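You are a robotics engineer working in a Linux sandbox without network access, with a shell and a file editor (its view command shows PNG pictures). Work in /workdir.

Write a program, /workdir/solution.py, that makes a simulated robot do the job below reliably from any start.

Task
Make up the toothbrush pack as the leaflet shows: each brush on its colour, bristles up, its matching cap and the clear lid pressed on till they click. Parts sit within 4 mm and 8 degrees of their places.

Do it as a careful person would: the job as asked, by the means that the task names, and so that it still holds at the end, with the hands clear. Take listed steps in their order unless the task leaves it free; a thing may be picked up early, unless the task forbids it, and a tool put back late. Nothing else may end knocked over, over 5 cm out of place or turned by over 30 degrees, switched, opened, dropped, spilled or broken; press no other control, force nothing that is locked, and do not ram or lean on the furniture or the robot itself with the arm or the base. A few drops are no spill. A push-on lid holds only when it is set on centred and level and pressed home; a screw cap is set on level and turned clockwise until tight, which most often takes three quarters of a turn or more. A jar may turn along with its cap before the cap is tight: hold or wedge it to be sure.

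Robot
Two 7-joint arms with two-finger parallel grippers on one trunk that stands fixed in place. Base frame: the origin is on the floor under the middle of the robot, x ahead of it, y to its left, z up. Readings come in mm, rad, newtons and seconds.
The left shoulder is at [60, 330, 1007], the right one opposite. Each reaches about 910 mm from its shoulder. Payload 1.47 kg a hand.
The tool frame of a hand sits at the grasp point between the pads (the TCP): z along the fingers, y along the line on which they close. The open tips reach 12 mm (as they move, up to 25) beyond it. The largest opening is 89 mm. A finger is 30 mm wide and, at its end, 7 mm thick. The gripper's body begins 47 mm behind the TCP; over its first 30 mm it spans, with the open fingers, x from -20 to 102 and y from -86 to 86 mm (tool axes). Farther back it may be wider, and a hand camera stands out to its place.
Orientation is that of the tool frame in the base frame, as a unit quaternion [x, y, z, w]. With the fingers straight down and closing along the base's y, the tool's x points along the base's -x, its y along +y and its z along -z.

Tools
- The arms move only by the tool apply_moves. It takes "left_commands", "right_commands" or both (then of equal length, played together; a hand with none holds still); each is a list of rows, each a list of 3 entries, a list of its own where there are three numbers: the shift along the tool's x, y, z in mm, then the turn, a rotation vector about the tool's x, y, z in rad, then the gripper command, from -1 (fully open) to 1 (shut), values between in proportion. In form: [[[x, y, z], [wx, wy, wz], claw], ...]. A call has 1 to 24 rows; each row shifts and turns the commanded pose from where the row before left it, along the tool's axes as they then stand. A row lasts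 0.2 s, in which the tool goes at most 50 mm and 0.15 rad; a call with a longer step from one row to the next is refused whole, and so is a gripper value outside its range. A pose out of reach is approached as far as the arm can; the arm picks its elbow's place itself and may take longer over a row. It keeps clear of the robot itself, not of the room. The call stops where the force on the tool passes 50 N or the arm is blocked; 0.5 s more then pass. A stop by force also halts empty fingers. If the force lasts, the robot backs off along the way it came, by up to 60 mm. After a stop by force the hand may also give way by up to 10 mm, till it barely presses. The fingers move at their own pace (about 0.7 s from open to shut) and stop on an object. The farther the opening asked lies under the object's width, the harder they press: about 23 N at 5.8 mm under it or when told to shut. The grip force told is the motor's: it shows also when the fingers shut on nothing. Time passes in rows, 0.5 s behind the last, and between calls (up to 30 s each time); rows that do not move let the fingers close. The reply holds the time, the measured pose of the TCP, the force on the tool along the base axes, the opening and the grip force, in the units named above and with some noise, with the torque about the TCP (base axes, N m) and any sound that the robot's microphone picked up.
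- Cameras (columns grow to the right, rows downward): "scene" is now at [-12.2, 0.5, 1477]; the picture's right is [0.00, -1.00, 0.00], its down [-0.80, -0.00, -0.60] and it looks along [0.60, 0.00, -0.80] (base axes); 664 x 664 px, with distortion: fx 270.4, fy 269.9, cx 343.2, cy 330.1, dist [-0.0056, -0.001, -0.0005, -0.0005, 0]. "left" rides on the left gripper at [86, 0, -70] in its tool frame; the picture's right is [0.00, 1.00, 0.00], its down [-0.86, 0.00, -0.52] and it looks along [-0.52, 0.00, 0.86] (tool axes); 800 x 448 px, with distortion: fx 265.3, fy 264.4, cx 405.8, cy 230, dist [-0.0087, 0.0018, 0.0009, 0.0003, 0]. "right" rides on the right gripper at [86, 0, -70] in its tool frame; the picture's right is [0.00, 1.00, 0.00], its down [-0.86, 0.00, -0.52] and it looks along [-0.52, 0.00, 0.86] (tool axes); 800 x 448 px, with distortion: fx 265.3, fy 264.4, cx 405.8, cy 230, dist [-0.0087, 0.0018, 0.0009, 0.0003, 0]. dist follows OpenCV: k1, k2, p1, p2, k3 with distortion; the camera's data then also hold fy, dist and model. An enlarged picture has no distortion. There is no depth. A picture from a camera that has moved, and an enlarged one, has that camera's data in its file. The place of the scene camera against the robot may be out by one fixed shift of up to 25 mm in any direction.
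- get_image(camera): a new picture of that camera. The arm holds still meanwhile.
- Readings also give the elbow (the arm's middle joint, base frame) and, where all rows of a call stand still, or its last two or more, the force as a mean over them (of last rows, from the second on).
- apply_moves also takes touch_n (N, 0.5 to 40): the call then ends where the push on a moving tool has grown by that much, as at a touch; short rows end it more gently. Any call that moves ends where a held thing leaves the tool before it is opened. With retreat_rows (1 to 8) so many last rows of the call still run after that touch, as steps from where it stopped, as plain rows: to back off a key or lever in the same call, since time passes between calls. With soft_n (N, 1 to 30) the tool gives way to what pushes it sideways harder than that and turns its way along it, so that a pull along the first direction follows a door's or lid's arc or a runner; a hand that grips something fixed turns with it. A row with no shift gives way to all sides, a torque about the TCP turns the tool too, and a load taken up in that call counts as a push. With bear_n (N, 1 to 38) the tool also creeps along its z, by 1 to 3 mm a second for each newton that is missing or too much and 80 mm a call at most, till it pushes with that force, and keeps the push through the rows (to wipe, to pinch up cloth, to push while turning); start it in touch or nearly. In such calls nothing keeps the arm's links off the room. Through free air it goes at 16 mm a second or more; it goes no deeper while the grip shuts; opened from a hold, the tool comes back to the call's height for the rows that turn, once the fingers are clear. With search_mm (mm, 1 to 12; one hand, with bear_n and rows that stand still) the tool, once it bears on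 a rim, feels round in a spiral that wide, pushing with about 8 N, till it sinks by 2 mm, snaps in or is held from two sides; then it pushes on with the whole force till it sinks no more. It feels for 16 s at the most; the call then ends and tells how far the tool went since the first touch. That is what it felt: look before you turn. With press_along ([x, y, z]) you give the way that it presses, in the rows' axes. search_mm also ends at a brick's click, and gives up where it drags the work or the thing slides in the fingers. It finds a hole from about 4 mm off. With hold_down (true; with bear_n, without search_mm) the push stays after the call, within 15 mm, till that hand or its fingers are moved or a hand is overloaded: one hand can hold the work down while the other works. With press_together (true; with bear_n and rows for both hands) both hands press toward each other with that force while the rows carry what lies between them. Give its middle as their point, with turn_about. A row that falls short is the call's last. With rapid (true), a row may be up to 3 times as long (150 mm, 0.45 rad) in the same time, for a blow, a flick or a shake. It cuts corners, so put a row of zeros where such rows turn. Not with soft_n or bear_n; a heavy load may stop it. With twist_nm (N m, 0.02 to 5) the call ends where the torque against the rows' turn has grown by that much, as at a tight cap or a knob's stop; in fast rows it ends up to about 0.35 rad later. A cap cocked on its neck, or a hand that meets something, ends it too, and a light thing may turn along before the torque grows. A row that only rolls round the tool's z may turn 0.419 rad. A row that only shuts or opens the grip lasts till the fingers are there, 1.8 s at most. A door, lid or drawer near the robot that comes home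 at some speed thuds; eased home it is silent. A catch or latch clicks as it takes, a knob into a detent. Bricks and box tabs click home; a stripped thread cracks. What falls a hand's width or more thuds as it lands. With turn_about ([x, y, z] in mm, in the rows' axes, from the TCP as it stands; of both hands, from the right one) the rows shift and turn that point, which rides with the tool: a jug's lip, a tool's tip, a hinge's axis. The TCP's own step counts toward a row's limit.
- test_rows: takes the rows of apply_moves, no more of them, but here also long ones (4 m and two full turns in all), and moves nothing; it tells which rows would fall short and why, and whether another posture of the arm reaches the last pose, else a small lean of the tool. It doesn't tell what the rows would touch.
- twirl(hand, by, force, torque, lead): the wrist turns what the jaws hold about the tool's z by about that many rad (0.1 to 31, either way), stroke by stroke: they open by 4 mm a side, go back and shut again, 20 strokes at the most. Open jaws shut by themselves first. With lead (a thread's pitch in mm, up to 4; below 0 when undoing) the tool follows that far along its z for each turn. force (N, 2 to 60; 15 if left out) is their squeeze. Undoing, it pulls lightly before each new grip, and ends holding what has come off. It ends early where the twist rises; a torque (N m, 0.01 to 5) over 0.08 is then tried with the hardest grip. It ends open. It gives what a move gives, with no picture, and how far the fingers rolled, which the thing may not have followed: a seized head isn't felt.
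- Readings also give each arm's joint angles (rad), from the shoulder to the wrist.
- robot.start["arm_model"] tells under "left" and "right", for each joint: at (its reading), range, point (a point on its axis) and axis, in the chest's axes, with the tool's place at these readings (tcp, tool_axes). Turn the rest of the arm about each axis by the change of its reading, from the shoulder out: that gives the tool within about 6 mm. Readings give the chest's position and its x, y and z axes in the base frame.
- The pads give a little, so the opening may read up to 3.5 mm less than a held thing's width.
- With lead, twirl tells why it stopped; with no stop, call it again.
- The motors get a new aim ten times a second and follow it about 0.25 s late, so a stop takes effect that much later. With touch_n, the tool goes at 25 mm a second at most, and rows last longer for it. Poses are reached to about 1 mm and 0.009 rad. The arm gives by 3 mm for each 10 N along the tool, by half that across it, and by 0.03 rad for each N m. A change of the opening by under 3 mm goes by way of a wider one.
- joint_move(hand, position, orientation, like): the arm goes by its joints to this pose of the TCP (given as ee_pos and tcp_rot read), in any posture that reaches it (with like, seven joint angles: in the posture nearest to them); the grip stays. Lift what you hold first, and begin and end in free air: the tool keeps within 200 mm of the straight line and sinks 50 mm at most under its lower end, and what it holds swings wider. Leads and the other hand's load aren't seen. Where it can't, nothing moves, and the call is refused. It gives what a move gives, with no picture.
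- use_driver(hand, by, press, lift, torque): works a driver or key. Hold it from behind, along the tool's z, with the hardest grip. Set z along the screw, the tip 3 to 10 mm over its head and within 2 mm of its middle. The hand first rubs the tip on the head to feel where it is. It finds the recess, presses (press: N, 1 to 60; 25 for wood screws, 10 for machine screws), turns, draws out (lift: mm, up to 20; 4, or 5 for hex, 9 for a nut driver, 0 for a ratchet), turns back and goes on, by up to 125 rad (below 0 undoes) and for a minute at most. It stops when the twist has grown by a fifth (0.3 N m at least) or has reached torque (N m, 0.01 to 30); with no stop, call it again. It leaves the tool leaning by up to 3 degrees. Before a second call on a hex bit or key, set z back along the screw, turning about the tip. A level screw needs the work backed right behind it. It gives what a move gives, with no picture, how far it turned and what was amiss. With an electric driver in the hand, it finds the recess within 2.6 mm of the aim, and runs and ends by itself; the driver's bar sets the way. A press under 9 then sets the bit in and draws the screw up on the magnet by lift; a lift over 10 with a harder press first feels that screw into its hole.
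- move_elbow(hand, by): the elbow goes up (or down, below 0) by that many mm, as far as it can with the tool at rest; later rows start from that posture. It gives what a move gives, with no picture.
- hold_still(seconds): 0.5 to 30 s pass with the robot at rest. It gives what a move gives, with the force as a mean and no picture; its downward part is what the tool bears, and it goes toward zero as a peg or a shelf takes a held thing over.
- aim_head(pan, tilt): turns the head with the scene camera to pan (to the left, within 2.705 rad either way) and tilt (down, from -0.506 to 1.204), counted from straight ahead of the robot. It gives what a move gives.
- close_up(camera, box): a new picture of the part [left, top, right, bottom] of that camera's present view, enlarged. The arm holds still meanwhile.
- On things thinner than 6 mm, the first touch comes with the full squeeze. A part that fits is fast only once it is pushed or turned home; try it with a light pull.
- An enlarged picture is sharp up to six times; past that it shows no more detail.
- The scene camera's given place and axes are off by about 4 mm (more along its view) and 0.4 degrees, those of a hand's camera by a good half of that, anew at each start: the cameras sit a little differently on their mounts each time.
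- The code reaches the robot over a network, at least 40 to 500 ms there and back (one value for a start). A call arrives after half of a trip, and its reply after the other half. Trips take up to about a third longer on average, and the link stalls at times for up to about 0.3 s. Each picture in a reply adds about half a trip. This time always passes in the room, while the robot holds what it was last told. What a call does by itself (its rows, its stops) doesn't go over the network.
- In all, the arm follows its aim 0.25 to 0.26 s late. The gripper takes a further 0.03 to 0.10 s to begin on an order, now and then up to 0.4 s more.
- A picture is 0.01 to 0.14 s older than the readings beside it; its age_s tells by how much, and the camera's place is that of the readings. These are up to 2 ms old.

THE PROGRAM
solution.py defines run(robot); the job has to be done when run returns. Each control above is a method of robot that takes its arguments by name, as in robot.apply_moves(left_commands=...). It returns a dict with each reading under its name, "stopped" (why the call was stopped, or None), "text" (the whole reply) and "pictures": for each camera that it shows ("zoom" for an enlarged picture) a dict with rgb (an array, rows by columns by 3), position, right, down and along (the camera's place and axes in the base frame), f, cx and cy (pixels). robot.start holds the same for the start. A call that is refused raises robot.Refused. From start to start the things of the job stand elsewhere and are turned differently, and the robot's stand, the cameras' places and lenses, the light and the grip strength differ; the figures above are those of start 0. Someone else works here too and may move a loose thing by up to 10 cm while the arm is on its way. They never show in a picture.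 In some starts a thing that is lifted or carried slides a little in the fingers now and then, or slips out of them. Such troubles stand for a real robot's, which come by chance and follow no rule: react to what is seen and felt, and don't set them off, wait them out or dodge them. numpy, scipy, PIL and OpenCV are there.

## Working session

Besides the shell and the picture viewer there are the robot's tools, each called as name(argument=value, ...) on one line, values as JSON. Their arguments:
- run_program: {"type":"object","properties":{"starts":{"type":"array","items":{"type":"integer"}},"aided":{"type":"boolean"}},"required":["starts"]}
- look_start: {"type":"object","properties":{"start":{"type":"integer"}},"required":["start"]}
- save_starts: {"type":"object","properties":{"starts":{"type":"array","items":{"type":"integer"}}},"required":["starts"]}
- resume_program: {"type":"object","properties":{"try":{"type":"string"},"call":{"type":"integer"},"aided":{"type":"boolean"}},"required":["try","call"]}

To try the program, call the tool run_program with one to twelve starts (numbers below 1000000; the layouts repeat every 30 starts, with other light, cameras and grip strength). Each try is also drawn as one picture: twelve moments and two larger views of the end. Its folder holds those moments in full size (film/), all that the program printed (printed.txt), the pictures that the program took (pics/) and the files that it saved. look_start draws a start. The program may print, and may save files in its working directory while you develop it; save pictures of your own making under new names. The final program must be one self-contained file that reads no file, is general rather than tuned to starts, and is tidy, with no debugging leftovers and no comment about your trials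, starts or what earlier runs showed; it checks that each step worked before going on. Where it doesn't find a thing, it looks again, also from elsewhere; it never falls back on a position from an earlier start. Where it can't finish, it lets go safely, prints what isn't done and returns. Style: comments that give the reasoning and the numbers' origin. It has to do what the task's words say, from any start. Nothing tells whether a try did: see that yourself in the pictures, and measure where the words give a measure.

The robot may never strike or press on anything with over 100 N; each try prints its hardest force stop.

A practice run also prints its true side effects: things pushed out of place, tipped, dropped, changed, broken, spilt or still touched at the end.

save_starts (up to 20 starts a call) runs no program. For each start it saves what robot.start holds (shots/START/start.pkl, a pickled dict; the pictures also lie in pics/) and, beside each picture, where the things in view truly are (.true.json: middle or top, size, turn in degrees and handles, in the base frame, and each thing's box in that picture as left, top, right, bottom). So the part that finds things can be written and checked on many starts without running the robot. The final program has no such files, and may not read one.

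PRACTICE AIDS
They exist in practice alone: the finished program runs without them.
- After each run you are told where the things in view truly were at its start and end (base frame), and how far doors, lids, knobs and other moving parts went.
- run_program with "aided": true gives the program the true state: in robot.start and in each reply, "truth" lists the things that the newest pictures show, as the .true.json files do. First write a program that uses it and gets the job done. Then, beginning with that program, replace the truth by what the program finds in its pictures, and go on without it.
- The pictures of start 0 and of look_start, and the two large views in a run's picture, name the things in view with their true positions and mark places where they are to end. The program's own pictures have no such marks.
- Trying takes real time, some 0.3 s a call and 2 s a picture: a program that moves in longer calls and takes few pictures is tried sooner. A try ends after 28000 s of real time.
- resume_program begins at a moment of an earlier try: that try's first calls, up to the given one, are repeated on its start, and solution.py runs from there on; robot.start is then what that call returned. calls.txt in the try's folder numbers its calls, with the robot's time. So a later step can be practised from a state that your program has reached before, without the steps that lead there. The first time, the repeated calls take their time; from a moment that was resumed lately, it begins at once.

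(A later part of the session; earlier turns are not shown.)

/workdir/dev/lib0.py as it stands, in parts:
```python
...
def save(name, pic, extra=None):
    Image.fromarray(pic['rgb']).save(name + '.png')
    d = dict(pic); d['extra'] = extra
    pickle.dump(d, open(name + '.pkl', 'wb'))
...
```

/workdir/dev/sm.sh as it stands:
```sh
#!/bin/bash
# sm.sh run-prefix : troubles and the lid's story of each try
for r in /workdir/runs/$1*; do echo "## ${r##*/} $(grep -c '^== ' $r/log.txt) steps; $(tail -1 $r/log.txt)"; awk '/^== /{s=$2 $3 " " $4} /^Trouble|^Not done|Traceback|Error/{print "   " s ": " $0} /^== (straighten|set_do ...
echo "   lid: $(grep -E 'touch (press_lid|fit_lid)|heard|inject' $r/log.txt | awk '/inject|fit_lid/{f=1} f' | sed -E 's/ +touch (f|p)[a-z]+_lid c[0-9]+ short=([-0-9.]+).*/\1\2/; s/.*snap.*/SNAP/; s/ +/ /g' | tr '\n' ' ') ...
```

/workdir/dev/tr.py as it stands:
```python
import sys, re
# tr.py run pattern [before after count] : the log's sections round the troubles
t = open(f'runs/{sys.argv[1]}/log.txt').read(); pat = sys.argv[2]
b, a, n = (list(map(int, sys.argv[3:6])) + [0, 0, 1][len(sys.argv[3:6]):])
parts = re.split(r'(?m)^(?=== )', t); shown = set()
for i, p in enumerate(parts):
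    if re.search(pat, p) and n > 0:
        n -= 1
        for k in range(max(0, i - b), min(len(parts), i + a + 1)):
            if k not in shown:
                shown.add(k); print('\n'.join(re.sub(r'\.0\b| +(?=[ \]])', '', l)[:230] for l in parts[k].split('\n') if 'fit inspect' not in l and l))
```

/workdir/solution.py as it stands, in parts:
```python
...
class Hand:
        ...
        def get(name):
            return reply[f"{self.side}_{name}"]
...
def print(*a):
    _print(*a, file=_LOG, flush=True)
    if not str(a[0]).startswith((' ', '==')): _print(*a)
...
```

run_program(starts=[15,21,22,23,24,25,26,27,28,29], aided=true)

```text
start 15: the program ran to its end; ended at 868 s after 384 calls; force stops 0; side effects: none; picture: runs/029_start15/film.png
truly, at the start (base frame, mm): toothbrush pack base middle [620.0, 110.0, 750.0], turned 78.0 degrees; blue toothbrush middle [709.0, 402.0, 763.0], turned -177.0 degrees; pink toothbrush middle [609.0, 397.0, 763.0], turned -177.0 degrees; green toothbrush middle [759.0, 405.0, 763.0], turned -177.0 degrees; orange toothbrush middle [659.0, 400.0, 763.0], turned -177.0 degrees; blue brush cap middle [659.0, -114.0, 754.0], turned 172.0 degrees; pink brush cap middle [758.0, -129.0, 754.0], turned 172.0 degrees; green brush cap middle [610.0, -107.0, 754.0], turned 172.0 degrees; orange brush cap middle [709.0, -121.0, 754.0], turned 172.0 degrees; pack lid middle [667.0, -234.0, 769.0], turned -8.0 degrees; toothbrush tray middle [684.0, 399.0, 747.0], turned -87.0 degrees
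truly, at the end (base frame, mm): toothbrush pack base middle [646.0, 104.0, 750.0], turned -88.0 degrees; blue toothbrush middle [599.0, 100.0, 762.0], turned -178.0 degrees; pink toothbrush middle [631.0, 102.0, 762.0], turned -178.0 degrees; green toothbrush middle [662.0, 102.0, 762.0], turned -178.0 degrees; orange toothbrush middle [693.0, 104.0, 762.0], turned -178.0 degrees; blue brush cap middle [601.0, 22.0, 756.0], turned -178.0 degrees; pink brush cap middle [633.0, 24.0, 756.0], turned -178.0 degrees; green brush cap middle [664.0, 24.0, 756.0], turned -178.0 degrees; orange brush cap middle [695.0, 26.0, 756.0], turned -178.0 degrees; pack lid middle [646.0, 104.0, 769.0], turned 92.0 degrees; toothbrush tray middle [684.0, 399.0, 747.0], turned -87.0 degrees; cap tray middle [672.0, -197.0, 747.0], turned -98.0 degrees
Trouble: the lid did not click
The pack is made up.
calls 384 pictures 57 clock 867.6 real 565

start 21: the program ran to its end; ended at 760 s after 334 calls; force stops 1, the hardest at 50 N; side effects: none; picture: runs/029_start21/film.png
truly, at the start (base frame, mm): toothbrush pack base middle [601.0, -40.0, 750.0], turned 78.0 degrees; blue toothbrush middle [683.0, 250.0, 763.0], turned -174.0 degrees; pink toothbrush middle [583.0, 240.0, 763.0], turned -174.0 degrees; green toothbrush middle [733.0, 255.0, 763.0], turned -174.0 degrees; orange toothbrush middle [633.0, 245.0, 763.0], turned -174.0 degrees; blue brush cap middle [658.0, -217.0, 754.0], turned 180.0 degrees; pink brush cap middle [758.0, -217.0, 754.0], turned 180.0 degrees; green brush cap middle [608.0, -217.0, 754.0], turned 180.0 degrees; orange brush cap middle [708.0, -217.0, 754.0], turned 180.0 degrees; pack lid middle [683.0, -334.0,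 769.0], turned 0.0 degrees; toothbrush tray middle [658.0, 246.0, 747.0], turned -84.0 degrees
truly, at the end (base frame, mm): toothbrush pack base middle [652.0, -28.0, 750.0], turned -92.0 degrees; blue toothbrush middle [605.0, -27.0, 762.0], turned 178.0 degrees; pink toothbrush middle [637.0, -27.0, 762.0], turned 178.0 degrees; green toothbrush middle [667.0, -29.0, 762.0], turned 179.0 degrees; orange toothbrush middle [698.0, -29.0, 762.0], turned 178.0 degrees; blue brush cap middle [603.0, -105.0, 756.0], turned 178.0 degrees; pink brush cap middle [634.0, -105.0, 756.0], turned 178.0 degrees; green brush cap middle [665.0, -106.0, 756.0], turned 179.0 degrees; orange brush cap middle [696.0, -106.0, 756.0], turned 178.0 degrees; pack lid middle [652.0, -28.0, 771.0], turned 88.0 degrees; toothbrush tray middle [658.0, 246.0, 747.0], turned -84.0 degrees; cap tray middle [683.0, -297.0, 747.0], turned -90.0 degrees
Trouble: the fingers shut to 0.1 mm at the green cap
Trouble: the right hand was stopped: stopped in row 5 (left hand): the force on the tool passed its limit at 50 N (the readings are from after the stop); the commanded pose is now the measured one
The pack is made up.
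calls 334 pictures 57 clock 760.4 real 538

start 22: the program ran to its end; ended at 695 s after 306 calls; force stops 0; side effects: none; picture: runs/029_start22/film.png
truly, at the start (base frame, mm): toothbrush pack base middle [691.0, -15.0, 750.0], turned -18.0 degrees; blue toothbrush middle [689.0, 297.0, 763.0], turned -170.0 degrees; pink toothbrush middle [590.0, 281.0, 763.0], turned -170.0 degrees; green toothbrush middle [738.0, 305.0, 763.0], turned -170.0 degrees; orange toothbrush middle [640.0, 289.0, 763.0], turned -170.0 degrees; blue brush cap middle [658.0, -217.0, 754.0], turned 180.0 degrees; pink brush cap middle [758.0, -217.0, 754.0], turned 180.0 degrees; green brush cap middle [608.0, -217.0, 754.0], turned 180.0 degrees; orange brush cap middle [708.0, -217.0, 754.0], turned 180.0 degrees; pack lid middle [683.0, -334.0, 769.0], turned 0.0 degrees; toothbrush tray middle [665.0, 291.0, 747.0], turned -80.0 degrees; cap tray middle [683.0, -297.0, 747.0], turned -90.0 degrees
truly, at the end (base frame, mm): toothbrush pack base middle [651.0, -8.0, 750.0], turned -90.0 degrees; blue toothbrush middle [605.0, -8.0, 762.0], turned 180.0 degrees; pink toothbrush middle [636.0, -7.0, 762.0], turned 180.0 degrees; green toothbrush middle [667.0, -8.0, 762.0], turned 180.0 degrees; orange toothbrush middle [698.0, -8.0, 762.0], turned 180.0 degrees; blue brush cap middle [605.0, -86.0, 756.0], turned 180.0 degrees; pink brush cap middle [635.0, -85.0, 756.0], turned 180.0 degrees; green brush cap middle [666.0, -86.0, 756.0], turned 180.0 degrees; orange brush cap middle [697.0, -86.0, 756.0], turned 180.0 degrees; pack lid middle [651.0, -8.0, 769.0], turned 90.0 degrees; toothbrush tray middle [665.0, 291.0, 747.0], turned -80.0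 degrees; cap tray middle [683.0, -297.0, 747.0], turned -90.0 degrees
The pack is made up.
calls 306 pictures 52 clock 694.5 real 475

start 23: the program ran to its end; ended at 935 s after 391 calls; force stops 0; side effects: none; picture: runs/029_start23/film.png
truly, at the start (base frame, mm): toothbrush pack base middle [687.0, 28.0, 750.0], turned -175.0 degrees; blue toothbrush middle [753.0, 347.0, 763.0], turned -178.0 degrees; pink toothbrush middle [653.0, 344.0, 763.0], turned -178.0 degrees; green toothbrush middle [803.0, 349.0, 763.0], turned -178.0 degrees; orange toothbrush middle [703.0, 346.0, 763.0], turned -178.0 degrees; blue brush cap middle [708.0, -167.0, 754.0], turned 180.0 degrees; pink brush cap middle [808.0, -167.0, 754.0], turned 180.0 degrees; green brush cap middle [658.0, -167.0, 754.0], turned 180.0 degrees; orange brush cap middle [758.0, -167.0, 754.0], turned 180.0 degrees; pack lid middle [733.0, -284.0, 769.0], turned 0.0 degrees
truly, at the end (base frame, mm): toothbrush pack base middle [645.0, 48.0, 750.0], turned -91.0 degrees; blue toothbrush middle [599.0, 47.0, 762.0], turned 179.0 degrees; pink toothbrush middle [630.0, 47.0, 762.0], turned 179.0 degrees; green toothbrush middle [661.0, 47.0, 762.0], turned 179.0 degrees; orange toothbrush middle [692.0, 46.0, 762.0], turned 179.0 degrees; blue brush cap middle [598.0, -31.0, 756.0], turned 179.0 degrees; pink brush cap middle [629.0, -30.0, 756.0], turned 179.0 degrees; green brush cap middle [660.0, -31.0, 756.0], turned 179.0 degrees; orange brush cap middle [691.0, -32.0, 756.0], turned 179.0 degrees; pack lid middle [645.0, 48.0, 771.0], turned 89.0 degrees; toothbrush tray middle [728.0, 345.0, 747.0], turned -88.0 degrees; cap tray middle [733.0,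 -247.0, 747.0], turned -90.0 degrees
Trouble: the lid did not click
The pack is made up.
calls 391 pictures 55 clock 934.6 real 617

start 24: the program ran to its end; ended at 700 s after 277 calls; force stops 0; side effects: none; picture: runs/029_start24/film.png
truly, at the start (base frame, mm): toothbrush pack base middle [665.0, -45.0, 750.0], turned -15.0 degrees; blue toothbrush middle [724.0, 258.0, 763.0], turned 179.0 degrees; pink toothbrush middle [625.0, 260.0, 763.0], turned 179.0 degrees; green toothbrush middle [774.0, 257.0, 763.0], turned 179.0 degrees; orange toothbrush middle [675.0, 259.0, 763.0], turned 179.0 degrees; blue brush cap middle [658.0, -217.0, 754.0], turned 180.0 degrees; pink brush cap middle [758.0, -217.0, 754.0], turned 180.0 degrees; green brush cap middle [608.0, -217.0, 754.0], turned 180.0 degrees; orange brush cap middle [708.0, -217.0, 754.0], turned 180.0 degrees; pack lid middle [683.0, -334.0, 769.0], turned 0.0 degrees; toothbrush tray middle [699.0, 257.0, 747.0], turned -91.0 degrees
truly, at the end (base frame, mm): toothbrush pack base middle [652.0, -19.0, 750.0], turned -91.0 degrees; blue toothbrush middle [605.0, -19.0, 762.0], turned 179.0 degrees; pink toothbrush middle [636.0, -19.0, 762.0], turned 179.0 degrees; green toothbrush middle [667.0, -20.0, 762.0], turned 179.0 degrees; orange toothbrush middle [698.0, -20.0, 762.0], turned 179.0 degrees; blue brush cap middle [604.0, -96.0, 756.0], turned 179.0 degrees; pink brush cap middle [635.0, -97.0, 756.0], turned 179.0 degrees; green brush cap middle [666.0, -97.0, 756.0], turned 179.0 degrees; orange brush cap middle [697.0, -98.0, 756.0], turned 179.0 degrees; pack lid middle [652.0, -19.0, 769.0], turned 89.0 degrees; cap tray middle [683.0,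 -297.0, 747.0], turned -90.0 degrees; toothbrush tray middle [699.0, 257.0, 747.0], turned -91.0 degrees
The pack is made up.
calls 277 pictures 52 clock 699.9 real 494

start 25: the program ran to its end; ended at 267 s after 98 calls; force stops 0; side effects: none; picture: runs/029_start25/film.png
truly, at the start (base frame, mm): toothbrush pack base middle [653.0, -68.0, 750.0], turned 7.0 degrees; blue toothbrush middle [715.0, 196.0, 763.0], turned 179.0 degrees; pink toothbrush middle [615.0, 199.0, 763.0], turned 179.0 degrees; green toothbrush middle [765.0, 195.0, 763.0], turned 179.0 degrees; orange toothbrush middle [665.0, 198.0, 763.0], turned 179.0 degrees; blue brush cap middle [658.0, -317.0, 754.0], turned 180.0 degrees; pink brush cap middle [758.0, -317.0, 754.0], turned 180.0 degrees; green brush cap middle [608.0, -317.0, 754.0], turned 180.0 degrees; orange brush cap middle [708.0, -317.0, 754.0], turned 180.0 degrees; pack lid middle [683.0, -434.0, 769.0], turned 0.0 degrees; toothbrush tray middle [690.0, 195.0, 747.0], turned -91.0 degrees; cap tray middle [683.0, -397.0, 747.0], turned -90.0 degrees
truly, at the end (base frame, mm): toothbrush pack base middle [644.0, -101.0, 750.0], turned -90.0 degrees; blue toothbrush middle [715.0, 196.0, 763.0], turned 179.0 degrees; pink toothbrush middle [615.0, 199.0, 763.0], turned 179.0 degrees; green toothbrush middle [765.0, 195.0, 763.0], turned 179.0 degrees; orange toothbrush middle [665.0, 198.0, 763.0], turned 179.0 degrees; blue brush cap middle [658.0, -317.0, 754.0], turned 180.0 degrees; pink brush cap middle [758.0, -317.0, 754.0], turned 180.0 degrees; green brush cap middle [608.0, -317.0, 754.0], turned 180.0 degrees; orange brush cap middle [708.0, -317.0, 754.0], turned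 180.0 degrees; pack lid middle [683.0, -434.0, 769.0], turned 0.0 degrees; cap tray middle [683.0, -397.0, 747.0], turned -90.0 degrees; toothbrush tray middle [690.0, 195.0, 747.0], turned -91.0 degrees
Trouble: the left hand can't reach [ 643. -146.  890.]
Trouble: the left hand can't reach [ 642. -146.  890.]
Trouble: the left hand can't reach [ 642. -145.  890.]
Trouble: the left hand can't reach [ 642. -145.  890.]
Trouble: the left hand can't reach [ 642. -146.  890.]
Trouble: the left hand can't reach [ 643. -145.  890.]
Trouble: the left hand can't reach [ 642. -145.  890.]
Not done: the blue brush, the pink brush, the green brush, the orange brush, the blue cap, the pink cap, the green cap, the orange cap, the lid
calls 98 pictures 22 clock 266.3 real 144

start 26: the program ran to its end; ended at 815 s after 310 calls; force stops 0; side effects: none; picture: runs/029_start26/film.png
truly, at the start (base frame, mm): toothbrush pack base middle [638.0, 90.0, 750.0], turned 112.0 degrees; blue toothbrush middle [725.0, 375.0, 763.0], turned 167.0 degrees; pink toothbrush middle [628.0, 398.0, 763.0], turned 167.0 degrees; green toothbrush middle [774.0, 364.0, 763.0], turned 167.0 degrees; orange toothbrush middle [676.0, 387.0, 763.0], turned 167.0 degrees; blue brush cap middle [658.0, -117.0, 754.0], turned -180.0 degrees; pink brush cap middle [758.0, -117.0, 754.0], turned 180.0 degrees; green brush cap middle [608.0, -117.0, 754.0], turned 180.0 degrees; orange brush cap middle [708.0, -117.0, 754.0], turned 180.0 degrees; pack lid middle [683.0, -234.0, 769.0], turned 0.0 degrees; toothbrush tray middle [700.0, 379.0, 747.0], turned -103.0 degrees; cap tray middle [683.0, -197.0, 747.0], turned -90.0 degrees
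truly, at the end (base frame, mm): toothbrush pack base middle [651.0, 82.0, 750.0], turned -90.0 degrees; blue toothbrush middle [605.0, 82.0, 762.0], turned 180.0 degrees; pink toothbrush middle [635.0, 82.0, 762.0], turned 180.0 degrees; green toothbrush middle [666.0, 82.0, 762.0], turned -180.0 degrees; orange toothbrush middle [698.0, 82.0, 762.0], turned 180.0 degrees; blue brush cap middle [604.0, 4.0, 756.0], turned 180.0 degrees; pink brush cap middle [635.0, 4.0, 756.0], turned 180.0 degrees; green brush cap middle [667.0, 4.0, 756.0], turned -180.0 degrees; orange brush cap middle [697.0, 4.0, 756.0], turned 180.0 degrees; pack lid middle [651.0, 82.0, 769.0], turned 90.0 degrees; toothbrush tray middle [700.0, 379.0, 747.0], turned -103.0 degrees; cap tray middle [683.0, -197.0, 747.0], turned -90.0 degrees
The pack is made up.
calls 310 pictures 52 clock 815.2 real 510

start 27: the program ran to its end; ended at 654 s after 294 calls; force stops 0; side effects: none; picture: runs/029_start27/film.png
truly, at the start (base frame, mm): toothbrush pack base middle [690.0, -21.0, 750.0], turned 33.0 degrees; blue toothbrush middle [705.0, 278.0, 763.0], turned 170.0 degrees; pink toothbrush middle [607.0, 295.0, 763.0], turned 170.0 degrees; green toothbrush middle [754.0, 270.0, 763.0], turned 170.0 degrees; orange toothbrush middle [656.0, 287.0, 763.0], turned 170.0 degrees; blue brush cap middle [658.0, -217.0, 754.0], turned 180.0 degrees; pink brush cap middle [758.0, -217.0, 754.0], turned 180.0 degrees; green brush cap middle [608.0, -217.0, 754.0], turned 180.0 degrees; orange brush cap middle [708.0, -217.0, 754.0], turned 180.0 degrees; pack lid middle [683.0, -334.0, 769.0], turned 0.0 degrees; toothbrush tray middle [680.0, 281.0, 747.0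], turned -100.0 degrees; cap tray middle [683.0, -297.0, 747.0], turned -90.0 degrees
truly, at the end (base frame, mm): toothbrush pack base middle [648.0, -13.0, 750.0], turned -91.0 degrees; blue toothbrush middle [602.0, -14.0, 762.0], turned 179.0 degrees; pink toothbrush middle [633.0, -14.0, 762.0], turned 179.0 degrees; green toothbrush middle [664.0, -13.0, 762.0], turned 179.0 degrees; orange toothbrush middle [695.0, -16.0, 762.0], turned 179.0 degrees; blue brush cap middle [600.0, -91.0, 756.0], turned 179.0 degrees; pink brush cap middle [631.0, -91.0, 756.0], turned 179.0 degrees; green brush cap middle [663.0, -91.0, 756.0], turned 179.0 degrees; orange brush cap middle [694.0, -94.0, 756.0], turned 179.0 degrees; pack lid middle [648.0, -13.0, 769.0], turned 89.0 degrees; cap tray middle [683.0, -297.0, 747.0], turned -90.0 degrees; toothbrush tray middle [680.0, 281.0, 747.0], turned -100.0 degrees
The pack is made up.
calls 294 pictures 52 clock 654.3 real 461

start 28: the program ran to its end; ended at 219 s after 96 calls; force stops 0; side effects: none; picture: runs/029_start28/film.png
truly, at the start (base frame, mm): toothbrush pack base middle [646.0, -88.0, 750.0], turned -162.0 degrees; blue toothbrush middle [718.0, 200.0, 763.0], turned 169.0 degrees; pink toothbrush middle [620.0, 219.0, 763.0], turned 169.0 degrees; green toothbrush middle [767.0, 191.0, 763.0], turned 169.0 degrees; orange toothbrush middle [669.0, 209.0, 763.0], turned 169.0 degrees; blue brush cap middle [659.0, -349.0, 754.0], turned -165.0 degrees; pink brush cap middle [755.0, -322.0, 754.0], turned -165.0 degrees; green brush cap middle [611.0, -362.0, 754.0], turned -165.0 degrees; orange brush cap middle [707.0, -336.0, 754.0], turned -165.0 degrees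; pack lid middle [714.0, -455.0, 769.0], turned 15.0 degrees; toothbrush tray middle [693.0, 203.0, 747.0], turned -101.0 degrees
truly, at the end (base frame, mm): toothbrush pack base middle [640.0, -106.0, 750.0], turned -90.0 degrees; blue toothbrush middle [718.0, 200.0, 763.0], turned 169.0 degrees; pink toothbrush middle [620.0, 219.0, 763.0], turned 169.0 degrees; green toothbrush middle [767.0, 191.0, 763.0], turned 169.0 degrees; orange toothbrush middle [669.0, 209.0, 763.0], turned 169.0 degrees; blue brush cap middle [659.0, -349.0, 754.0], turned -165.0 degrees; pink brush cap middle [755.0, -322.0, 754.0], turned -165.0 degrees; green brush cap middle [611.0, -362.0, 754.0], turned -165.0 degrees; orange brush cap middle [707.0, -336.0, 754.0], turned -165.0 degrees; pack lid middle [714.0, -455.0, 769.0], turned 15.0 degrees; cap tray middle [704.0, -419.0, 747.0], turned -75.0 degrees; toothbrush tray middle [693.0, 203.0, 747.0], turned -101.0 degrees
Trouble: the left hand can't reach [ 637. -150.  890.]
Trouble: the left hand can't reach [ 635. -155.  890.]
Trouble: the left hand can't reach [ 636. -156.  890.]
Trouble: the left hand can't reach [ 635. -155.  890.]
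Trouble: the left hand can't reach [ 635. -155.  890.]
Trouble: the left hand can't reach [ 635. -155.  890.]
Trouble: the left hand can't reach [ 635. -156.  890.]
Not done: the blue brush, the pink brush, the green brush, the orange brush, the blue cap, the pink cap, the green cap, the orange cap, the lid
calls 96 pictures 22 clock 218.8 real 124

start 29: the program ran to its end; ended at 828 s after 375 calls; force stops 0; side effects: none; picture: runs/029_start29/film.png
truly, at the start (base frame, mm): toothbrush pack base middle [742.0, -13.0, 750.0], turned 107.0 degrees; blue toothbrush middle [726.0, 258.0, 763.0], turned -176.0 degrees; pink toothbrush middle [626.0, 251.0, 763.0], turned -176.0 degrees; green toothbrush middle [776.0, 262.0, 763.0], turned -176.0 degrees; orange toothbrush middle [676.0, 255.0, 763.0], turned -176.0 degrees; blue brush cap middle [658.0, -217.0, 754.0], turned 180.0 degrees; pink brush cap middle [758.0, -217.0, 754.0], turned 180.0 degrees; green brush cap middle [608.0, -217.0, 754.0], turned 180.0 degrees; orange brush cap middle [708.0, -217.0, 754.0], turned 180.0 degrees; pack lid middle [683.0, -334.0, 769.0], turned 0.0 degrees; cap tray middle [683.0, -297.0, 747.0], turned -90.0 degrees; toothbrush tray middle [701.0, 255.0, 747.0], turned -86.0 degrees
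truly, at the end (base frame, mm): toothbrush pack base middle [646.0, -17.0, 750.0], turned -90.0 degrees; blue toothbrush middle [599.0, -19.0, 762.0], turned 180.0 degrees; pink toothbrush middle [630.0, -18.0, 762.0], turned 179.0 degrees; green toothbrush middle [661.0, -18.0, 762.0], turned 179.0 degrees; orange toothbrush middle [692.0, -19.0, 762.0], turned 180.0 degrees; blue brush cap middle [599.0, -97.0, 756.0], turned 180.0 degrees; pink brush cap middle [629.0, -96.0, 756.0], turned 179.0 degrees; green brush cap middle [660.0, -96.0, 756.0], turned 179.0 degrees; orange brush cap middle [692.0, -96.0, 756.0], turned 180.0 degrees; pack lid middle [646.0, -17.0, 769.0], turned 90.0 degrees; cap tray middle [683.0, -297.0, 747.0], turned -90.0 degrees; toothbrush tray middle [701.0, 255.0, 747.0], turned -86.0 degrees
Trouble: the lid did not click
The pack is made up.
calls 375 pictures 54 clock 827.5 real 550
```

```bash
cd /workdir; dev/sm.sh 029; python3 dev/tr.py 029_start21 'Trouble' 0 0 2 | cut -c1-230; python3 dev/tr.py 029_start25 'Trouble' 1 0 1 | cut -c1-230
```

```text
## 029_start15 17 steps; calls 384 pictures 57 clock 867.6 real 565
   press_lid[] c278: Trouble: the lid did not click
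   lid:  inject [ 1.5 -2.8 0. 0. 0. -0.5] f-0.3 f8.2 p0.7 p1.7 p7.6 p1.0 p2.5 p-0.9 p-1.7 p1.7 p-0.1 p0.3 p1.8 p0.3 p0.8 p1.6 p6.9 p-1.5 p2.7 p1.7 p0.8 p1.3 p1.6 p0.1 p1.4 p1.1 p-0.8 p1.6 f-0.1 f7.5 p-0.6 p2.5 p0.7 p-0.8 p0.7 SNAP p14.9 
## 029_start21 16 steps; calls 334 pictures 57 clock 760.4 real 538
   fit_cap['green'] c195: Trouble: the fingers shut to 0.1 mm at the green cap
   fit_cap['green'] c216  grip [1.  0.  0.5] (np.float64(16.5), True)
   fit_cap['green'] c216: Trouble: the right hand was stopped: stopped in row 5 (left hand): the force on the tool passed its limit at 50 N (the readings are fr
   lid:  inject [ 0. -0.9 0. 0. 0. 0.6] f1.7 f17.4 f17.3 p-0.3 p0.0 SNAP p15.8 
## 029_start22 15 steps; calls 306 pictures 52 clock 694.5 real 475
   lid:  inject [-2.7 2.9 0. 0. 0. 0.1] f-0.3 f11.4 f11.3 p-0.2 p5.0 p0.1 p0.3 p4.8 p8.9 p0.2 p2.5 p0.2 p-0.2 p0.0 SNAP p15.1 
## 029_start23 18 steps; calls 391 pictures 55 clock 934.6 real 617
   == straighten ['green'] c249 t=592.3
   press_lid[] c279: Trouble: the lid did not click
   lid:  inject [ 2.1 -2.6 0. 0. 0. -0.3] f1.5 f17.8 f17.9 p-1.1 p4.3 p5.8 p-0.9 p4.5 p0.7 p-0.6 p4.2 p1.0 p0.7 p4.1 p0.3 p0.3 p1.0 p17.2 p17.0 p8.3 p-1.0 p2.3 p0.5 p0.1 p1.1 p0.1 p0.0 p1.1 p-0.4 p0.2 p1.2 f0.4 f8.2 p0.3 p5.0 p0.5 p-0.1 p1.9 SNAP p0.3 p0.2 p0.0 
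## 029_start24 15 steps; calls 277 pictures 52 clock 699.9 real 494
   lid:  inject [0.7 1.3 0. 0. 0. 0.6] f0.5 f7.7 p-0.5 p-0.2 SNAP p14.8 
## 029_start25 11 steps; calls 98 pictures 22 clock 266.3 real 144
   calibrate_camera[] c40: Trouble: the left hand can't reach [ 643. -146.  890.]
   calibrate_camera[] c50: Trouble: the left hand can't reach [ 642. -146.  890.]
   calibrate_camera[] c58: Trouble: the left hand can't reach [ 642. -145.  890.]
   calibrate_camera[] c67: Trouble: the left hand can't reach [ 642. -145.  890.]
   calibrate_camera[] c75: Trouble: the left hand can't reach [ 642. -146.  890.]
   calibrate_camera[] c83: Trouble: the left hand can't reach [ 643. -145.  890.]
   calibrate_camera[] c92: Trouble: the left hand can't reach [ 642. -145.  890.]
   calibrate_camera[] c92: Not done: the blue brush, the pink brush, the green brush, the orange brush, the blue cap, the pink cap, the green cap, the orange ca
   lid: 
## 029_start26 15 steps; calls 310 pictures 52 clock 815.2 real 510
   lid:  inject [-2.7 2.6 0. 0. 0. -0.1] f4.5 f20.2 f7.3 p1.1 p4.9 p0.4 p-0.2 p4.7 p10.6 p-0.0 p1.9 p0.5 p-0.1 p0.2 SNAP p15.0 
## 029_start27 15 steps; calls 294 pictures 52 clock 654.3 real 461
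   lid:  inject [-1.5 -0.4 0. 0. 0. -0.5] f0.6 f7.2 p-0.3 p4.3 p-0.1 p-0.2 p1.8 SNAP p1.8 p-0.8 p-0.0 
## 029_start28 11 steps; calls 96 pictures 22 clock 218.8 real 124
   calibrate_camera[] c39: Trouble: the left hand can't reach [ 637. -150.  890.]
   calibrate_camera[] c49: Trouble: the left hand can't reach [ 635. -155.  890.]
   calibrate_camera[] c57: Trouble: the left hand can't reach [ 636. -156.  890.]
   calibrate_camera[] c65: Trouble: the left hand can't reach [ 635. -155.  890.]
   calibrate_camera[] c74: Trouble: the left hand can't reach [ 635. -155.  890.]
   calibrate_camera[] c82: Trouble: the left hand can't reach [ 635. -155.  890.]
   calibrate_camera[] c90: Trouble: the left hand can't reach [ 635. -156.  890.]
   calibrate_camera[] c90: Not done: the blue brush, the pink brush, the green brush, the orange brush, the blue cap, the pink cap, the green cap, the orange ca
   lid: 
## 029_start29 17 steps; calls 375 pictures 54 clock 827.5 real 550
   press_lid[] c277: Trouble: the lid did not click
   lid:  inject [-2.3 -3. 0. 0. 0. -0.7] f-0.4 f7.8 p0.0 p4.5 p6.1 p-1.4 p4.3 p0.8 p0.9 p4.2 p1.2 p0.3 p0.8 p17.1 p16.9 p-0.3 p0.3 p1.0 p7.5 p-1.4 p2.1 p0.3 p-0.5 p1.1 p0.7 p-1.2 p1.0 p0.2 p0.8 p1.0 f0.0 f10.3 p-0.3 p4.3 p-0.2 p0.5 p-0.1 SNAP p14.3 
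== fit_cap ['green'] c195 t=430
 spot green cap ['v2'] [([608, -219], 86, 0.98), ([601, 10], -125, 0.6)]
 fit measure_cap green cap v41 s=0.90 d=[-1.7 0.2 1.2 -0. -0. 3.7] at [ 608.2 -217.1 754.8] -89.9 [([608, -217, 754], 180, 90)]
 fit measure_cap green cap v42 s=0.90 d=[ 0.5 0. -1.1 0. -0. -0.4] at [ 608.3 -217.5 753.7] -90.3 [([608, -217, 754], 180, 90)]
 grip [6. 0. 0.5] (np.float64(16.5), True)
 touch pick c207 short=-1.5 err=[-0.1 -0.2 1.5 0.2 0.1 0.1] gap=22.5 F=[0.1, -0.6, 0.6]
Trouble: the fingers shut to 0.1 mm at the green cap
 fit measure_base base v43 s=0.83 d=[ 0.7 0.9 -0. -0. -0. -0.] at [648.3 -29.6 743.6] -90.7 [([648, -29, 750], -91, 0)]
== fit_cap ['green'] c216 t=486.1
 spot green cap ['v2'] [([608, -219], 86, 0.98), ([601, 10], -125, 0.6)]
 fit measure_cap green cap v44 s=0.00 d=[0. 0. 0. 0. 0. 0.] at [ 607.9 -218.7 753.6] -93.6 [([663, -230, 754], -150, 90)]
 spot green cap ['v45'] [([662, -231], 118, 0.98), ([665, -81], -58, 0.84)]
 fit measure_cap green cap v46 s=0.89 d=[-1.3 1.2 1.3 0. -0. 1.9] at [ 662.8 -229.5 754.9] -60.3 [([663, -230, 754], -150, 90)]
 fit measure_cap green cap v47 s=0.97 d=[ 0.5 -0. -1.6 0. -0. -0.2] at [ 663. -230. 753.3] -60.5 [([663, -230, 754], -150, 90)]
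 grip [1. 0. 0.5] (np.float64(16.5), True)
 touch pick c232 short=0.4 err=[-0.4 0.7 -0.5 -0. -0.3 -0.1] gap=22.3 F=[-0.4, -0.2, -0.4]
 fit check_grip green cap v48 s=0.77 d=[-0. 0.5 -0.6 -0. -0. 0.2] at [ 662.3 -151.1 768.4] -90.8 [([662, -151, 770], 179, 90)]
 fit fit_cap base v49 s=0.69 d=[-0.1 0.6 0.1 0. -0. 0.] at [648.9 -29.5 743.7] -90.7 [([649, -29, 750], -91, 0)]
 fit fit_cap green brush v49 s=0.52 d=[-0.8 0.3 -0. -0. 0. 0.1] at [664.8 -27.9 757.] -90.6 [0, 0.88] [([665, -28, 761], 179, 90)]
 touch fit_cap c238 short=5.6 err=[-0.2 -0.3 -5.7 0.1 -0.1 -0.1] gap=16.5 F=[-0.3, 0.2, 0]
 move fit_cap c239 err=[ 0.6 0.5 0.1 -0.4 -0.1 -0.2] 
 move fit_cap c240 err=[-0.5 -0.3 -0.6 0.2 0.2 0.2] 
 touch fit_cap c241 short=-0.3 err=[0.3 0.3 0.1 0.2 0.2 0.2] gap=16.5 F=[-0.8, 0.9, -0.2]
 touch fit_cap c242 short=9 err=[-9. 0.2 -0.9 -0.2 0.4 -0.1] gap=16.5 F=[0.4, -1.2, -1.7]
 touch fit_cap c243 short=11.3 err=[-11.3 0.9 -0.7 -0.3 0.7 0.1] gap=16.5 F=[0.5, -3, 0]
 move fit_cap c244 err=[ 1.6 -0.3 -0.5 0.4 -1.4 -0.1] 
 move fit_cap c245 err=[ 0.9 -0.5 0.1 -0.1 0.4 -0.2] 
 touch fit_cap c246 short=-0.2 err=[ 0.3 -1.3 0.1 -0. -0.2 -0.1] gap=16.5 F=[0.7, -0.4, -1.6]
 touch fit_cap c247 short=7.7 err=[-7.7 -0. -0.6 -0. 0.6 -0.3] gap=16.5 F=[-0.5, -1, -1.5]
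 touch fit_cap c248 short=10.4 err=[-10.3 0.8 -1.3 -0.2 0.9 0.] gap=16.5 F=[-0.8, -3.2, -2.1]
 move fit_cap c249 err=[ 1. -0.6 -1. 0.2 -1.4 0.5] 
 move fit_cap c250 err=[ 0.9 -1. 0.1 -0.1 -0.3 -0.1] 
 touch fit_cap c251 short=-0.5 err=[ 0.5 0.1 -0.1 -0. 0.1 -0.1] gap=16.5 F=[-0.7, -1.2, -1.2]
 touch fit_cap c252 short=7.9 err=[-7.8 0.5 -1.6 -0.1 0.6 0.1] gap=16.5 F=[-0.1, -0.2, -3.2]
 touch fit_cap c253 short=11.1 err=[-11. 0.5 -1.6 -0.2 0.9 0.1] gap=16.5 F=[-0.6, -2.5, -0.9]
 move fit_cap c254 err=[ 0.9 0.2 -0.5 0.2 -0.9 -0.3] 
 move fit_cap c255 err=[ 1.5 -0.6 0.2 0.2 -0.5 0.1] 
 touch fit_cap c256 short=-0.3 err=[ 0.4 -0.5 0.1 0.1 -0.1 0.2] gap=16.5 F=[0.5, 1, -0.8]
 touch fit_cap c257 short=7.2 err=[-7.2 -0.2 -0.5 0. 0.8 -0.1] gap=16.5 F=[-0.1, -2.8, -0.6]
 touch fit_cap c258 short=10.4 err=[-10.4 0.2 -1.1 -0.1 1. 0.1] gap=16.5 F=[0.1, -4, -0.6]
 move fit_cap c259 err=[ 1.4 -0.9 0.8 -0.1 -1.1 -0.] 
 move fit_cap c260 err=[ 0.9 -0.7 -0.3 0.4 -0.3 -0.] 
 touch fit_cap c261 short=-1 err=[ 0.9 -0.2 0.6 -0. 0.3 -0.1] gap=16.5 F=[-0.1, -0.1, 1.4]
 touch fit_cap c262 short=4.7 err=[-4.8 0.1 0.1 -0.2 -0.4 -0.] gap=16.5 F=[-0.4, -1.8, -0.4]
 ! c263 apply_moves ['heard: snap']
 touch fit_cap c263 short=7.3 err=[-7.3 0.1 -0.5 -0.2 0.1 0.2] gap=16.5 F=[0.3, -2.5, 0.1]
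 ! c266 apply_moves stopped in row 5 (left hand): the force on the tool passed its limit at 50 N (the readings are from after the stop); the commanded pose is now the measured one []
Trouble: the right hand was stopped: stopped in row 5 (left hand): the force on the tool passed its limit at 50 N (the readings are from after the stop); the commanded pose is now the measured one
 fit measure_base base v50 s=0.79 d=[-2.1 0. -0.2 -0. -0. -0.6] at [649. -27.5 743.4] -91.3 [([649, -27, 750], -91, 0)]
== calibrate_camera [] c27 t=85.3
 cal [ 0. 0.2 0.5 0. -0.1 -0.2] [ 643.4 -101.3 743.8] -89.64 [0. 0.1 0.1 0.1]
 fit measure_base base v9 s=0.99 d=[-0.4 0.2 -0.2 0. 0. -0.] at [ 643.6 -100.9 743.6] -89.7 [([644, -101, 750], -90, 0)]
== calibrate_camera [] c40 t=118.9
 ! c45 apply_moves None ['left hand out of reach, approached as far as the arm can: row 6 (row 6: the arm is stretched; short by 6 mm and 0.087 rad)']
 ! c46 apply_moves None ['left hand out of reach, approached as far as the arm can: row 1 (row 1: the arm is stretched; short by 4 mm and 0.035 rad)']
Trouble: the left hand can't reach [ 643. -146. 890.]
 fit measure_base base v11 s=0.93 d=[-0.8 -0.5 4.9 0. 0. 0.] at [ 643. -100.1 748.7] -89.7 [([644, -101, 750], -90, 0)]
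```

```bash
cd /workdir && grep -E "touch (fit_lid|press_lid)" runs/029_start21/log.txt | head -3 | cut -c1-120; grep -E "touch (fit_lid|press_lid)" runs/029_start23/log.txt | head -24 | cut -c1-120; cat > dev/peek.py <<'E'
import numpy as np
from PIL import Image
def run(robot):
    ims = []
    for cam, box in (('scene', [260, 200, 440, 380]), ('left', None), ('right', None)):
        r = robot.close_up(camera=cam, box=box) if box else robot.get_image(camera=cam)
        p = r['pictures']['zoom' if box else cam]; ims.append(Image.fromarray(p['rgb']))
        for t in r.get('truth', []):
            if cam == 'right' and ('lid' in t['name'] or 'base' in t['name']): print(t['name'], t['centre'], t['yaw'], t['tilt'], t.get('foot_top_z'))
    r = robot.hold_still(seconds=0.5)
    print({k: r[k] for k in ('left_ee_pos', 'right_ee_pos', 'right_tcp_rot', 'right_finger_gap', 'right_ft_force', 'left_ft_force')})
    W = Image.new('RGB', (1600, 896)); W.paste(ims[0].resize((800, 800)), (0, 0)); W.paste(ims[1], (800, 0)); W.paste(ims[2], (800, 448)); W.save('peek.png')
E
cp dev/peek.py solution.py
```

```text
  touch fit_lid c321 short=1.7 err=[ 0.1  0.3 -1.8  0.   0.4 -0.1] gap=22.0 F=[0.8, 0.7, -0.2]
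  touch fit_lid c322 short=17.4 err=[  4.1   0.4 -16.9  -0.    0.6  -0.1] gap=22.0 F=[0.0, -0.2, 0.8]
  touch fit_lid c323 short=17.3 err=[  4.   -0.1 -16.9   0.    0.1  -0.2] gap=22.0 F=[0.1, -0.4, -1.3]
  touch fit_lid c274 short=1.5 err=[ 0.6  0.2 -1.4 -0.   0.2  0.1] gap=22.0 F=[0.1, 0.2, 0.0]
  touch fit_lid c275 short=17.8 err=[  4.9   0.2 -17.1  -0.    0.1   0.1] gap=22.0 F=[-1.2, -0.6, 0.2]
  touch fit_lid c276 short=17.9 err=[  5.    0.3 -17.2  -0.    0.1   0.1] gap=22.0 F=[0.3, 0.5, -0.2]
  touch press_lid c284 short=-1.1 err=[ 0.2 -0.4  1.1 -0.3 -0.2 -0.2] gap=0.2 F=[0.7, 0.3, 0.7]
  touch press_lid c285 short=4.3 err=[ 0.1 -0.2 -4.3 -0.4 -0.2  0.3] gap=0.2 F=[0.4, -0.1, 0.3]
  touch press_lid c288 short=5.8 err=[-0.4 -5.2 -4.  -0.1  0.1  0.3] gap=0.2 F=[0.4, -0.1, 0.2]
  touch press_lid c291 short=-0.9 err=[-0.3  0.1  0.8  0.   0.2  0.3] gap=0.2 F=[-0.6, 0.3, -0.5]
  touch press_lid c292 short=4.5 err=[-0.2  0.2 -4.5  0.   0.2  0.3] gap=0.2 F=[-0.1, 0.8, 0.2]
  touch press_lid c295 short=0.7 err=[-0.1  0.7 -0.4  0.   0.   0. ] gap=0.2 F=[1.0, 0.5, 0.5]
  touch press_lid c298 short=-0.6 err=[ 1.2 -0.5  0.5  0.2 -0.   0. ] gap=0.2 F=[0.3, 0.6, -0.1]
  touch press_lid c299 short=4.2 err=[ 0.2  0.1 -4.3  0.2 -0.   0. ] gap=0.2 F=[0.1, -0.5, 1.1]
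  touch press_lid c302 short=1.0 err=[ 1.   0.9  0.3  0.1 -0.4  0.1] gap=0.2 F=[0.5, 1.1, -0.6]
  touch press_lid c305 short=0.7 err=[-0.2 -0.2 -0.7  0.   0.   0. ] gap=0.2 F=[0.4, -0.4, -0.9]
  touch press_lid c306 short=4.1 err=[-0.3 -0.3 -4.1  0.2 -0.   0. ] gap=0.2 F=[-0.7, 0.5, -0.2]
  touch press_lid c309 short=0.3 err=[-0.3 -0.2 -0.7  0.2 -0.   0. ] gap=0.2 F=[0.8, -0.5, -0.1]
  touch press_lid c312 short=0.3 err=[ 0.4  0.1 -0.3  0.   0.   0. ] gap=0.2 F=[0.8, 0.6, 0.2]
  touch press_lid c313 short=1.0 err=[ 0.4  0.  -1.   0.2 -0.   0.1] gap=0.2 F=[-0.7, 0.4, -0.2]
  touch press_lid c314 short=17.2 err=[  0.2   1.3 -17.2  -0.4  -0.1   0.1] gap=0.2 F=[-0.7, 0.2, 2.0]
  touch press_lid c315 short=17.0 err=[ -0.7   1.8 -17.   -0.6   0.    0. ] gap=0.2 F=[-5.9, 4.0, 22.2]
  touch press_lid c319 short=8.3 err=[ 0.2 -8.2 -1.7 -0.8 -0.2  0.1] gap=0.2 F=[-0.8, 0.8, 4.3]
  touch press_lid c322 short=-1.0 err=[-0.  -0.6  1.   0.1  0.1 -0.1] gap=0.2 F=[0.4, 0.0, -0.1]
  touch press_lid c323 short=2.3 err=[ 0.1 -0.3 -2.3  0.1  0.1 -0.1] gap=0.2 F=[-0.7, -0.5, 0.3]
  touch press_lid c326 short=0.5 err=[-0.9  0.4 -0.8  0.1  0.1 -0.1] gap=0.2 F=[0.7, 0.5, -0.2]
  touch press_lid c329 short=0.1 err=[-0.   0.4 -0.2  0.   0.  -0.1] gap=0.2 F=[-0.2, 0.0, -1.3]
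```

resume_program(try="029_start21", call=243, aided=true)

```text
start 21: the program ran to its end; ended at 547 s after 4 calls; force stops 0; side effects: brushes green is still touched; brushes green cap is still touched; picture: runs/030_start21/film.png
truly, at the start (base frame, mm): toothbrush pack base middle [601.0, -40.0, 750.0], turned 78.0 degrees; blue toothbrush middle [683.0, 250.0, 763.0], turned -174.0 degrees; pink toothbrush middle [583.0, 240.0, 763.0], turned -174.0 degrees; green toothbrush middle [733.0, 255.0, 763.0], turned -174.0 degrees; orange toothbrush middle [633.0, 245.0, 763.0], turned -174.0 degrees; blue brush cap middle [658.0, -217.0, 754.0], turned 180.0 degrees; pink brush cap middle [758.0, -217.0, 754.0], turned 180.0 degrees; green brush cap middle [608.0, -217.0, 754.0], turned 180.0 degrees; orange brush cap middle [708.0, -217.0, 754.0], turned 180.0 degrees; pack lid middle [683.0, -334.0, 769.0], turned 0.0 degrees; toothbrush tray middle [658.0, 246.0, 747.0], turned -84.0 degrees
truly, at the end (base frame, mm): toothbrush pack base middle [651.0, -28.0, 750.0], turned -91.0 degrees; blue toothbrush middle [604.0, -27.0, 762.0], turned 179.0 degrees; pink toothbrush middle [635.0, -26.0, 762.0], turned 179.0 degrees; green toothbrush middle [666.0, -25.0, 761.0], turned 179.0 degrees; orange toothbrush middle [697.0, -28.0, 761.0], turned 179.0 degrees; blue brush cap middle [603.0, -105.0, 756.0], turned 179.0 degrees; pink brush cap middle [634.0, -104.0, 756.0], turned 179.0 degrees; green brush cap middle [665.0, -107.0, 763.0], turned 180.0 degrees; orange brush cap middle [708.0, -217.0, 754.0], turned 180.0 degrees; pack lid middle [683.0, -334.0, 769.0], turned 0.0 degrees; cap tray middle [683.0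, -297.0, 747.0], turned -90.0 degrees; toothbrush tray middle [658.0, 246.0, 747.0], turned -84.0 degrees; toothbrush pack leaflet middle [968.0, -1.0, 873.0], turned -89.0 degrees
toothbrush pack base [651.0, -28.0, 750.0] -91.0 0 [740.0, 761.0]
pack lid [683.0, -334.0, 769.0] 0.0 0 [744.0, 794.0]
{'left_ee_pos': [667.7, 13.5, 789.5], 'right_ee_pos': [664.4, -112.0, 787.9], 'right_tcp_rot': [0.709, 0.703, 0.039, -0.037], 'right_finger_gap': 16.5, 'right_ft_force': [0.9, -4.6, 0.2], 'left_ft_force': [-1.4, 3.7, 6.7]}
```

View /workdir/runs/030_start21/peek.png

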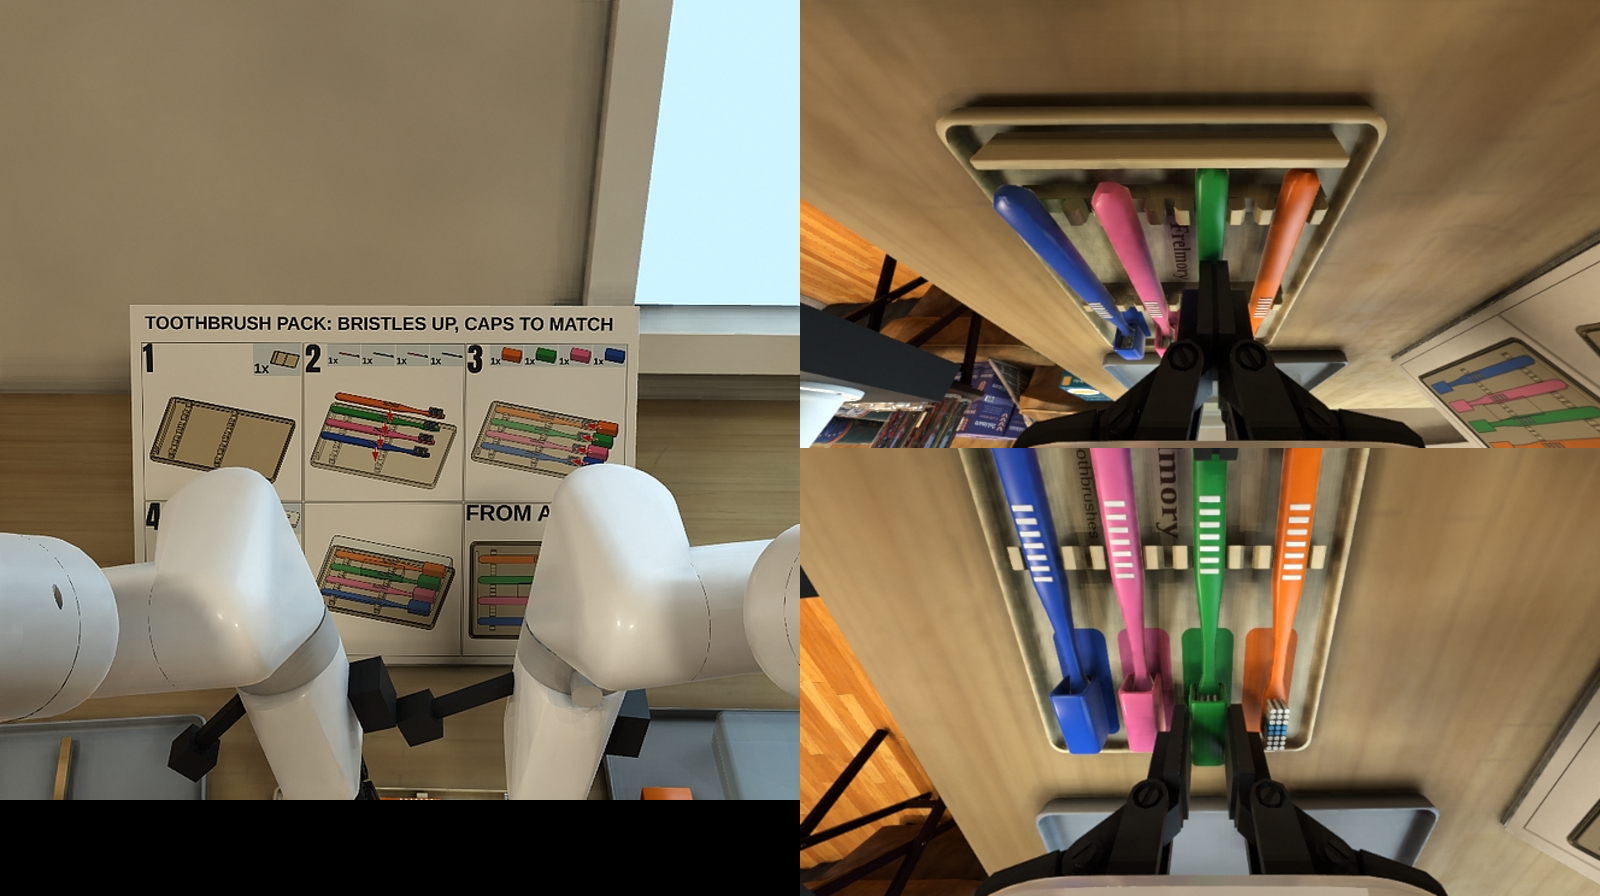

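resume_program(try="029_start23", call=276, aided=true)

```text
start 23: the program ran to its end; ended at 664 s after 4 calls; force stops 0; side effects: brushes lid is still touched; picture: runs/031_start23/film.png
truly, at the start (base frame, mm): toothbrush pack base middle [687.0, 28.0, 750.0], turned -175.0 degrees; blue toothbrush middle [753.0, 347.0, 763.0], turned -178.0 degrees; pink toothbrush middle [653.0, 344.0, 763.0], turned -178.0 degrees; green toothbrush middle [803.0, 349.0, 763.0], turned -178.0 degrees; orange toothbrush middle [703.0, 346.0, 763.0], turned -178.0 degrees; blue brush cap middle [708.0, -167.0, 754.0], turned 180.0 degrees; pink brush cap middle [808.0, -167.0, 754.0], turned 180.0 degrees; green brush cap middle [658.0, -167.0, 754.0], turned 180.0 degrees; orange brush cap middle [758.0, -167.0, 754.0], turned 180.0 degrees; pack lid middle [733.0, -284.0, 769.0], turned 0.0 degrees
truly, at the end (base frame, mm): toothbrush pack base middle [648.0, 47.0, 750.0], turned -91.0 degrees; blue toothbrush middle [602.0, 47.0, 762.0], turned 179.0 degrees; pink toothbrush middle [633.0, 47.0, 762.0], turned 179.0 degrees; green toothbrush middle [664.0, 47.0, 762.0], turned 179.0 degrees; orange toothbrush middle [695.0, 47.0, 762.0], turned 179.0 degrees; blue brush cap middle [601.0, -31.0, 756.0], turned 179.0 degrees; pink brush cap middle [632.0, -30.0, 756.0], turned 180.0 degrees; green brush cap middle [663.0, -31.0, 756.0], turned 179.0 degrees; orange brush cap middle [694.0, -31.0, 756.0], turned 179.0 degrees; pack lid middle [646.0, 45.0, 786.0], turned 89.0 degrees; cap tray middle [733.0, -247.0, 747.0], turned -90.0 degrees; toothbrush tray middle [728.0, 345.0, 747.0], turned -88.0 degrees; toothbrush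 pack leaflet middle [1013.0, -88.0, 873.0], turned -90.0 degrees
toothbrush pack base [648.0, 47.0, 750.0] -91.0 0 [740.0, 761.0]
pack lid [646.0, 45.0, 786.0] 89.0 0 [761.0, 811.0]
{'left_ee_pos': [429.7, 380.0, 974.1], 'right_ee_pos': [645.7, 38.7, 823.3], 'right_tcp_rot': [0.705, 0.697, 0.092, -0.091], 'right_finger_gap': 22.2, 'right_ft_force': [0.2, 0.1, 0.5], 'left_ft_force': [0.0, 0.6, 1.4]}
```

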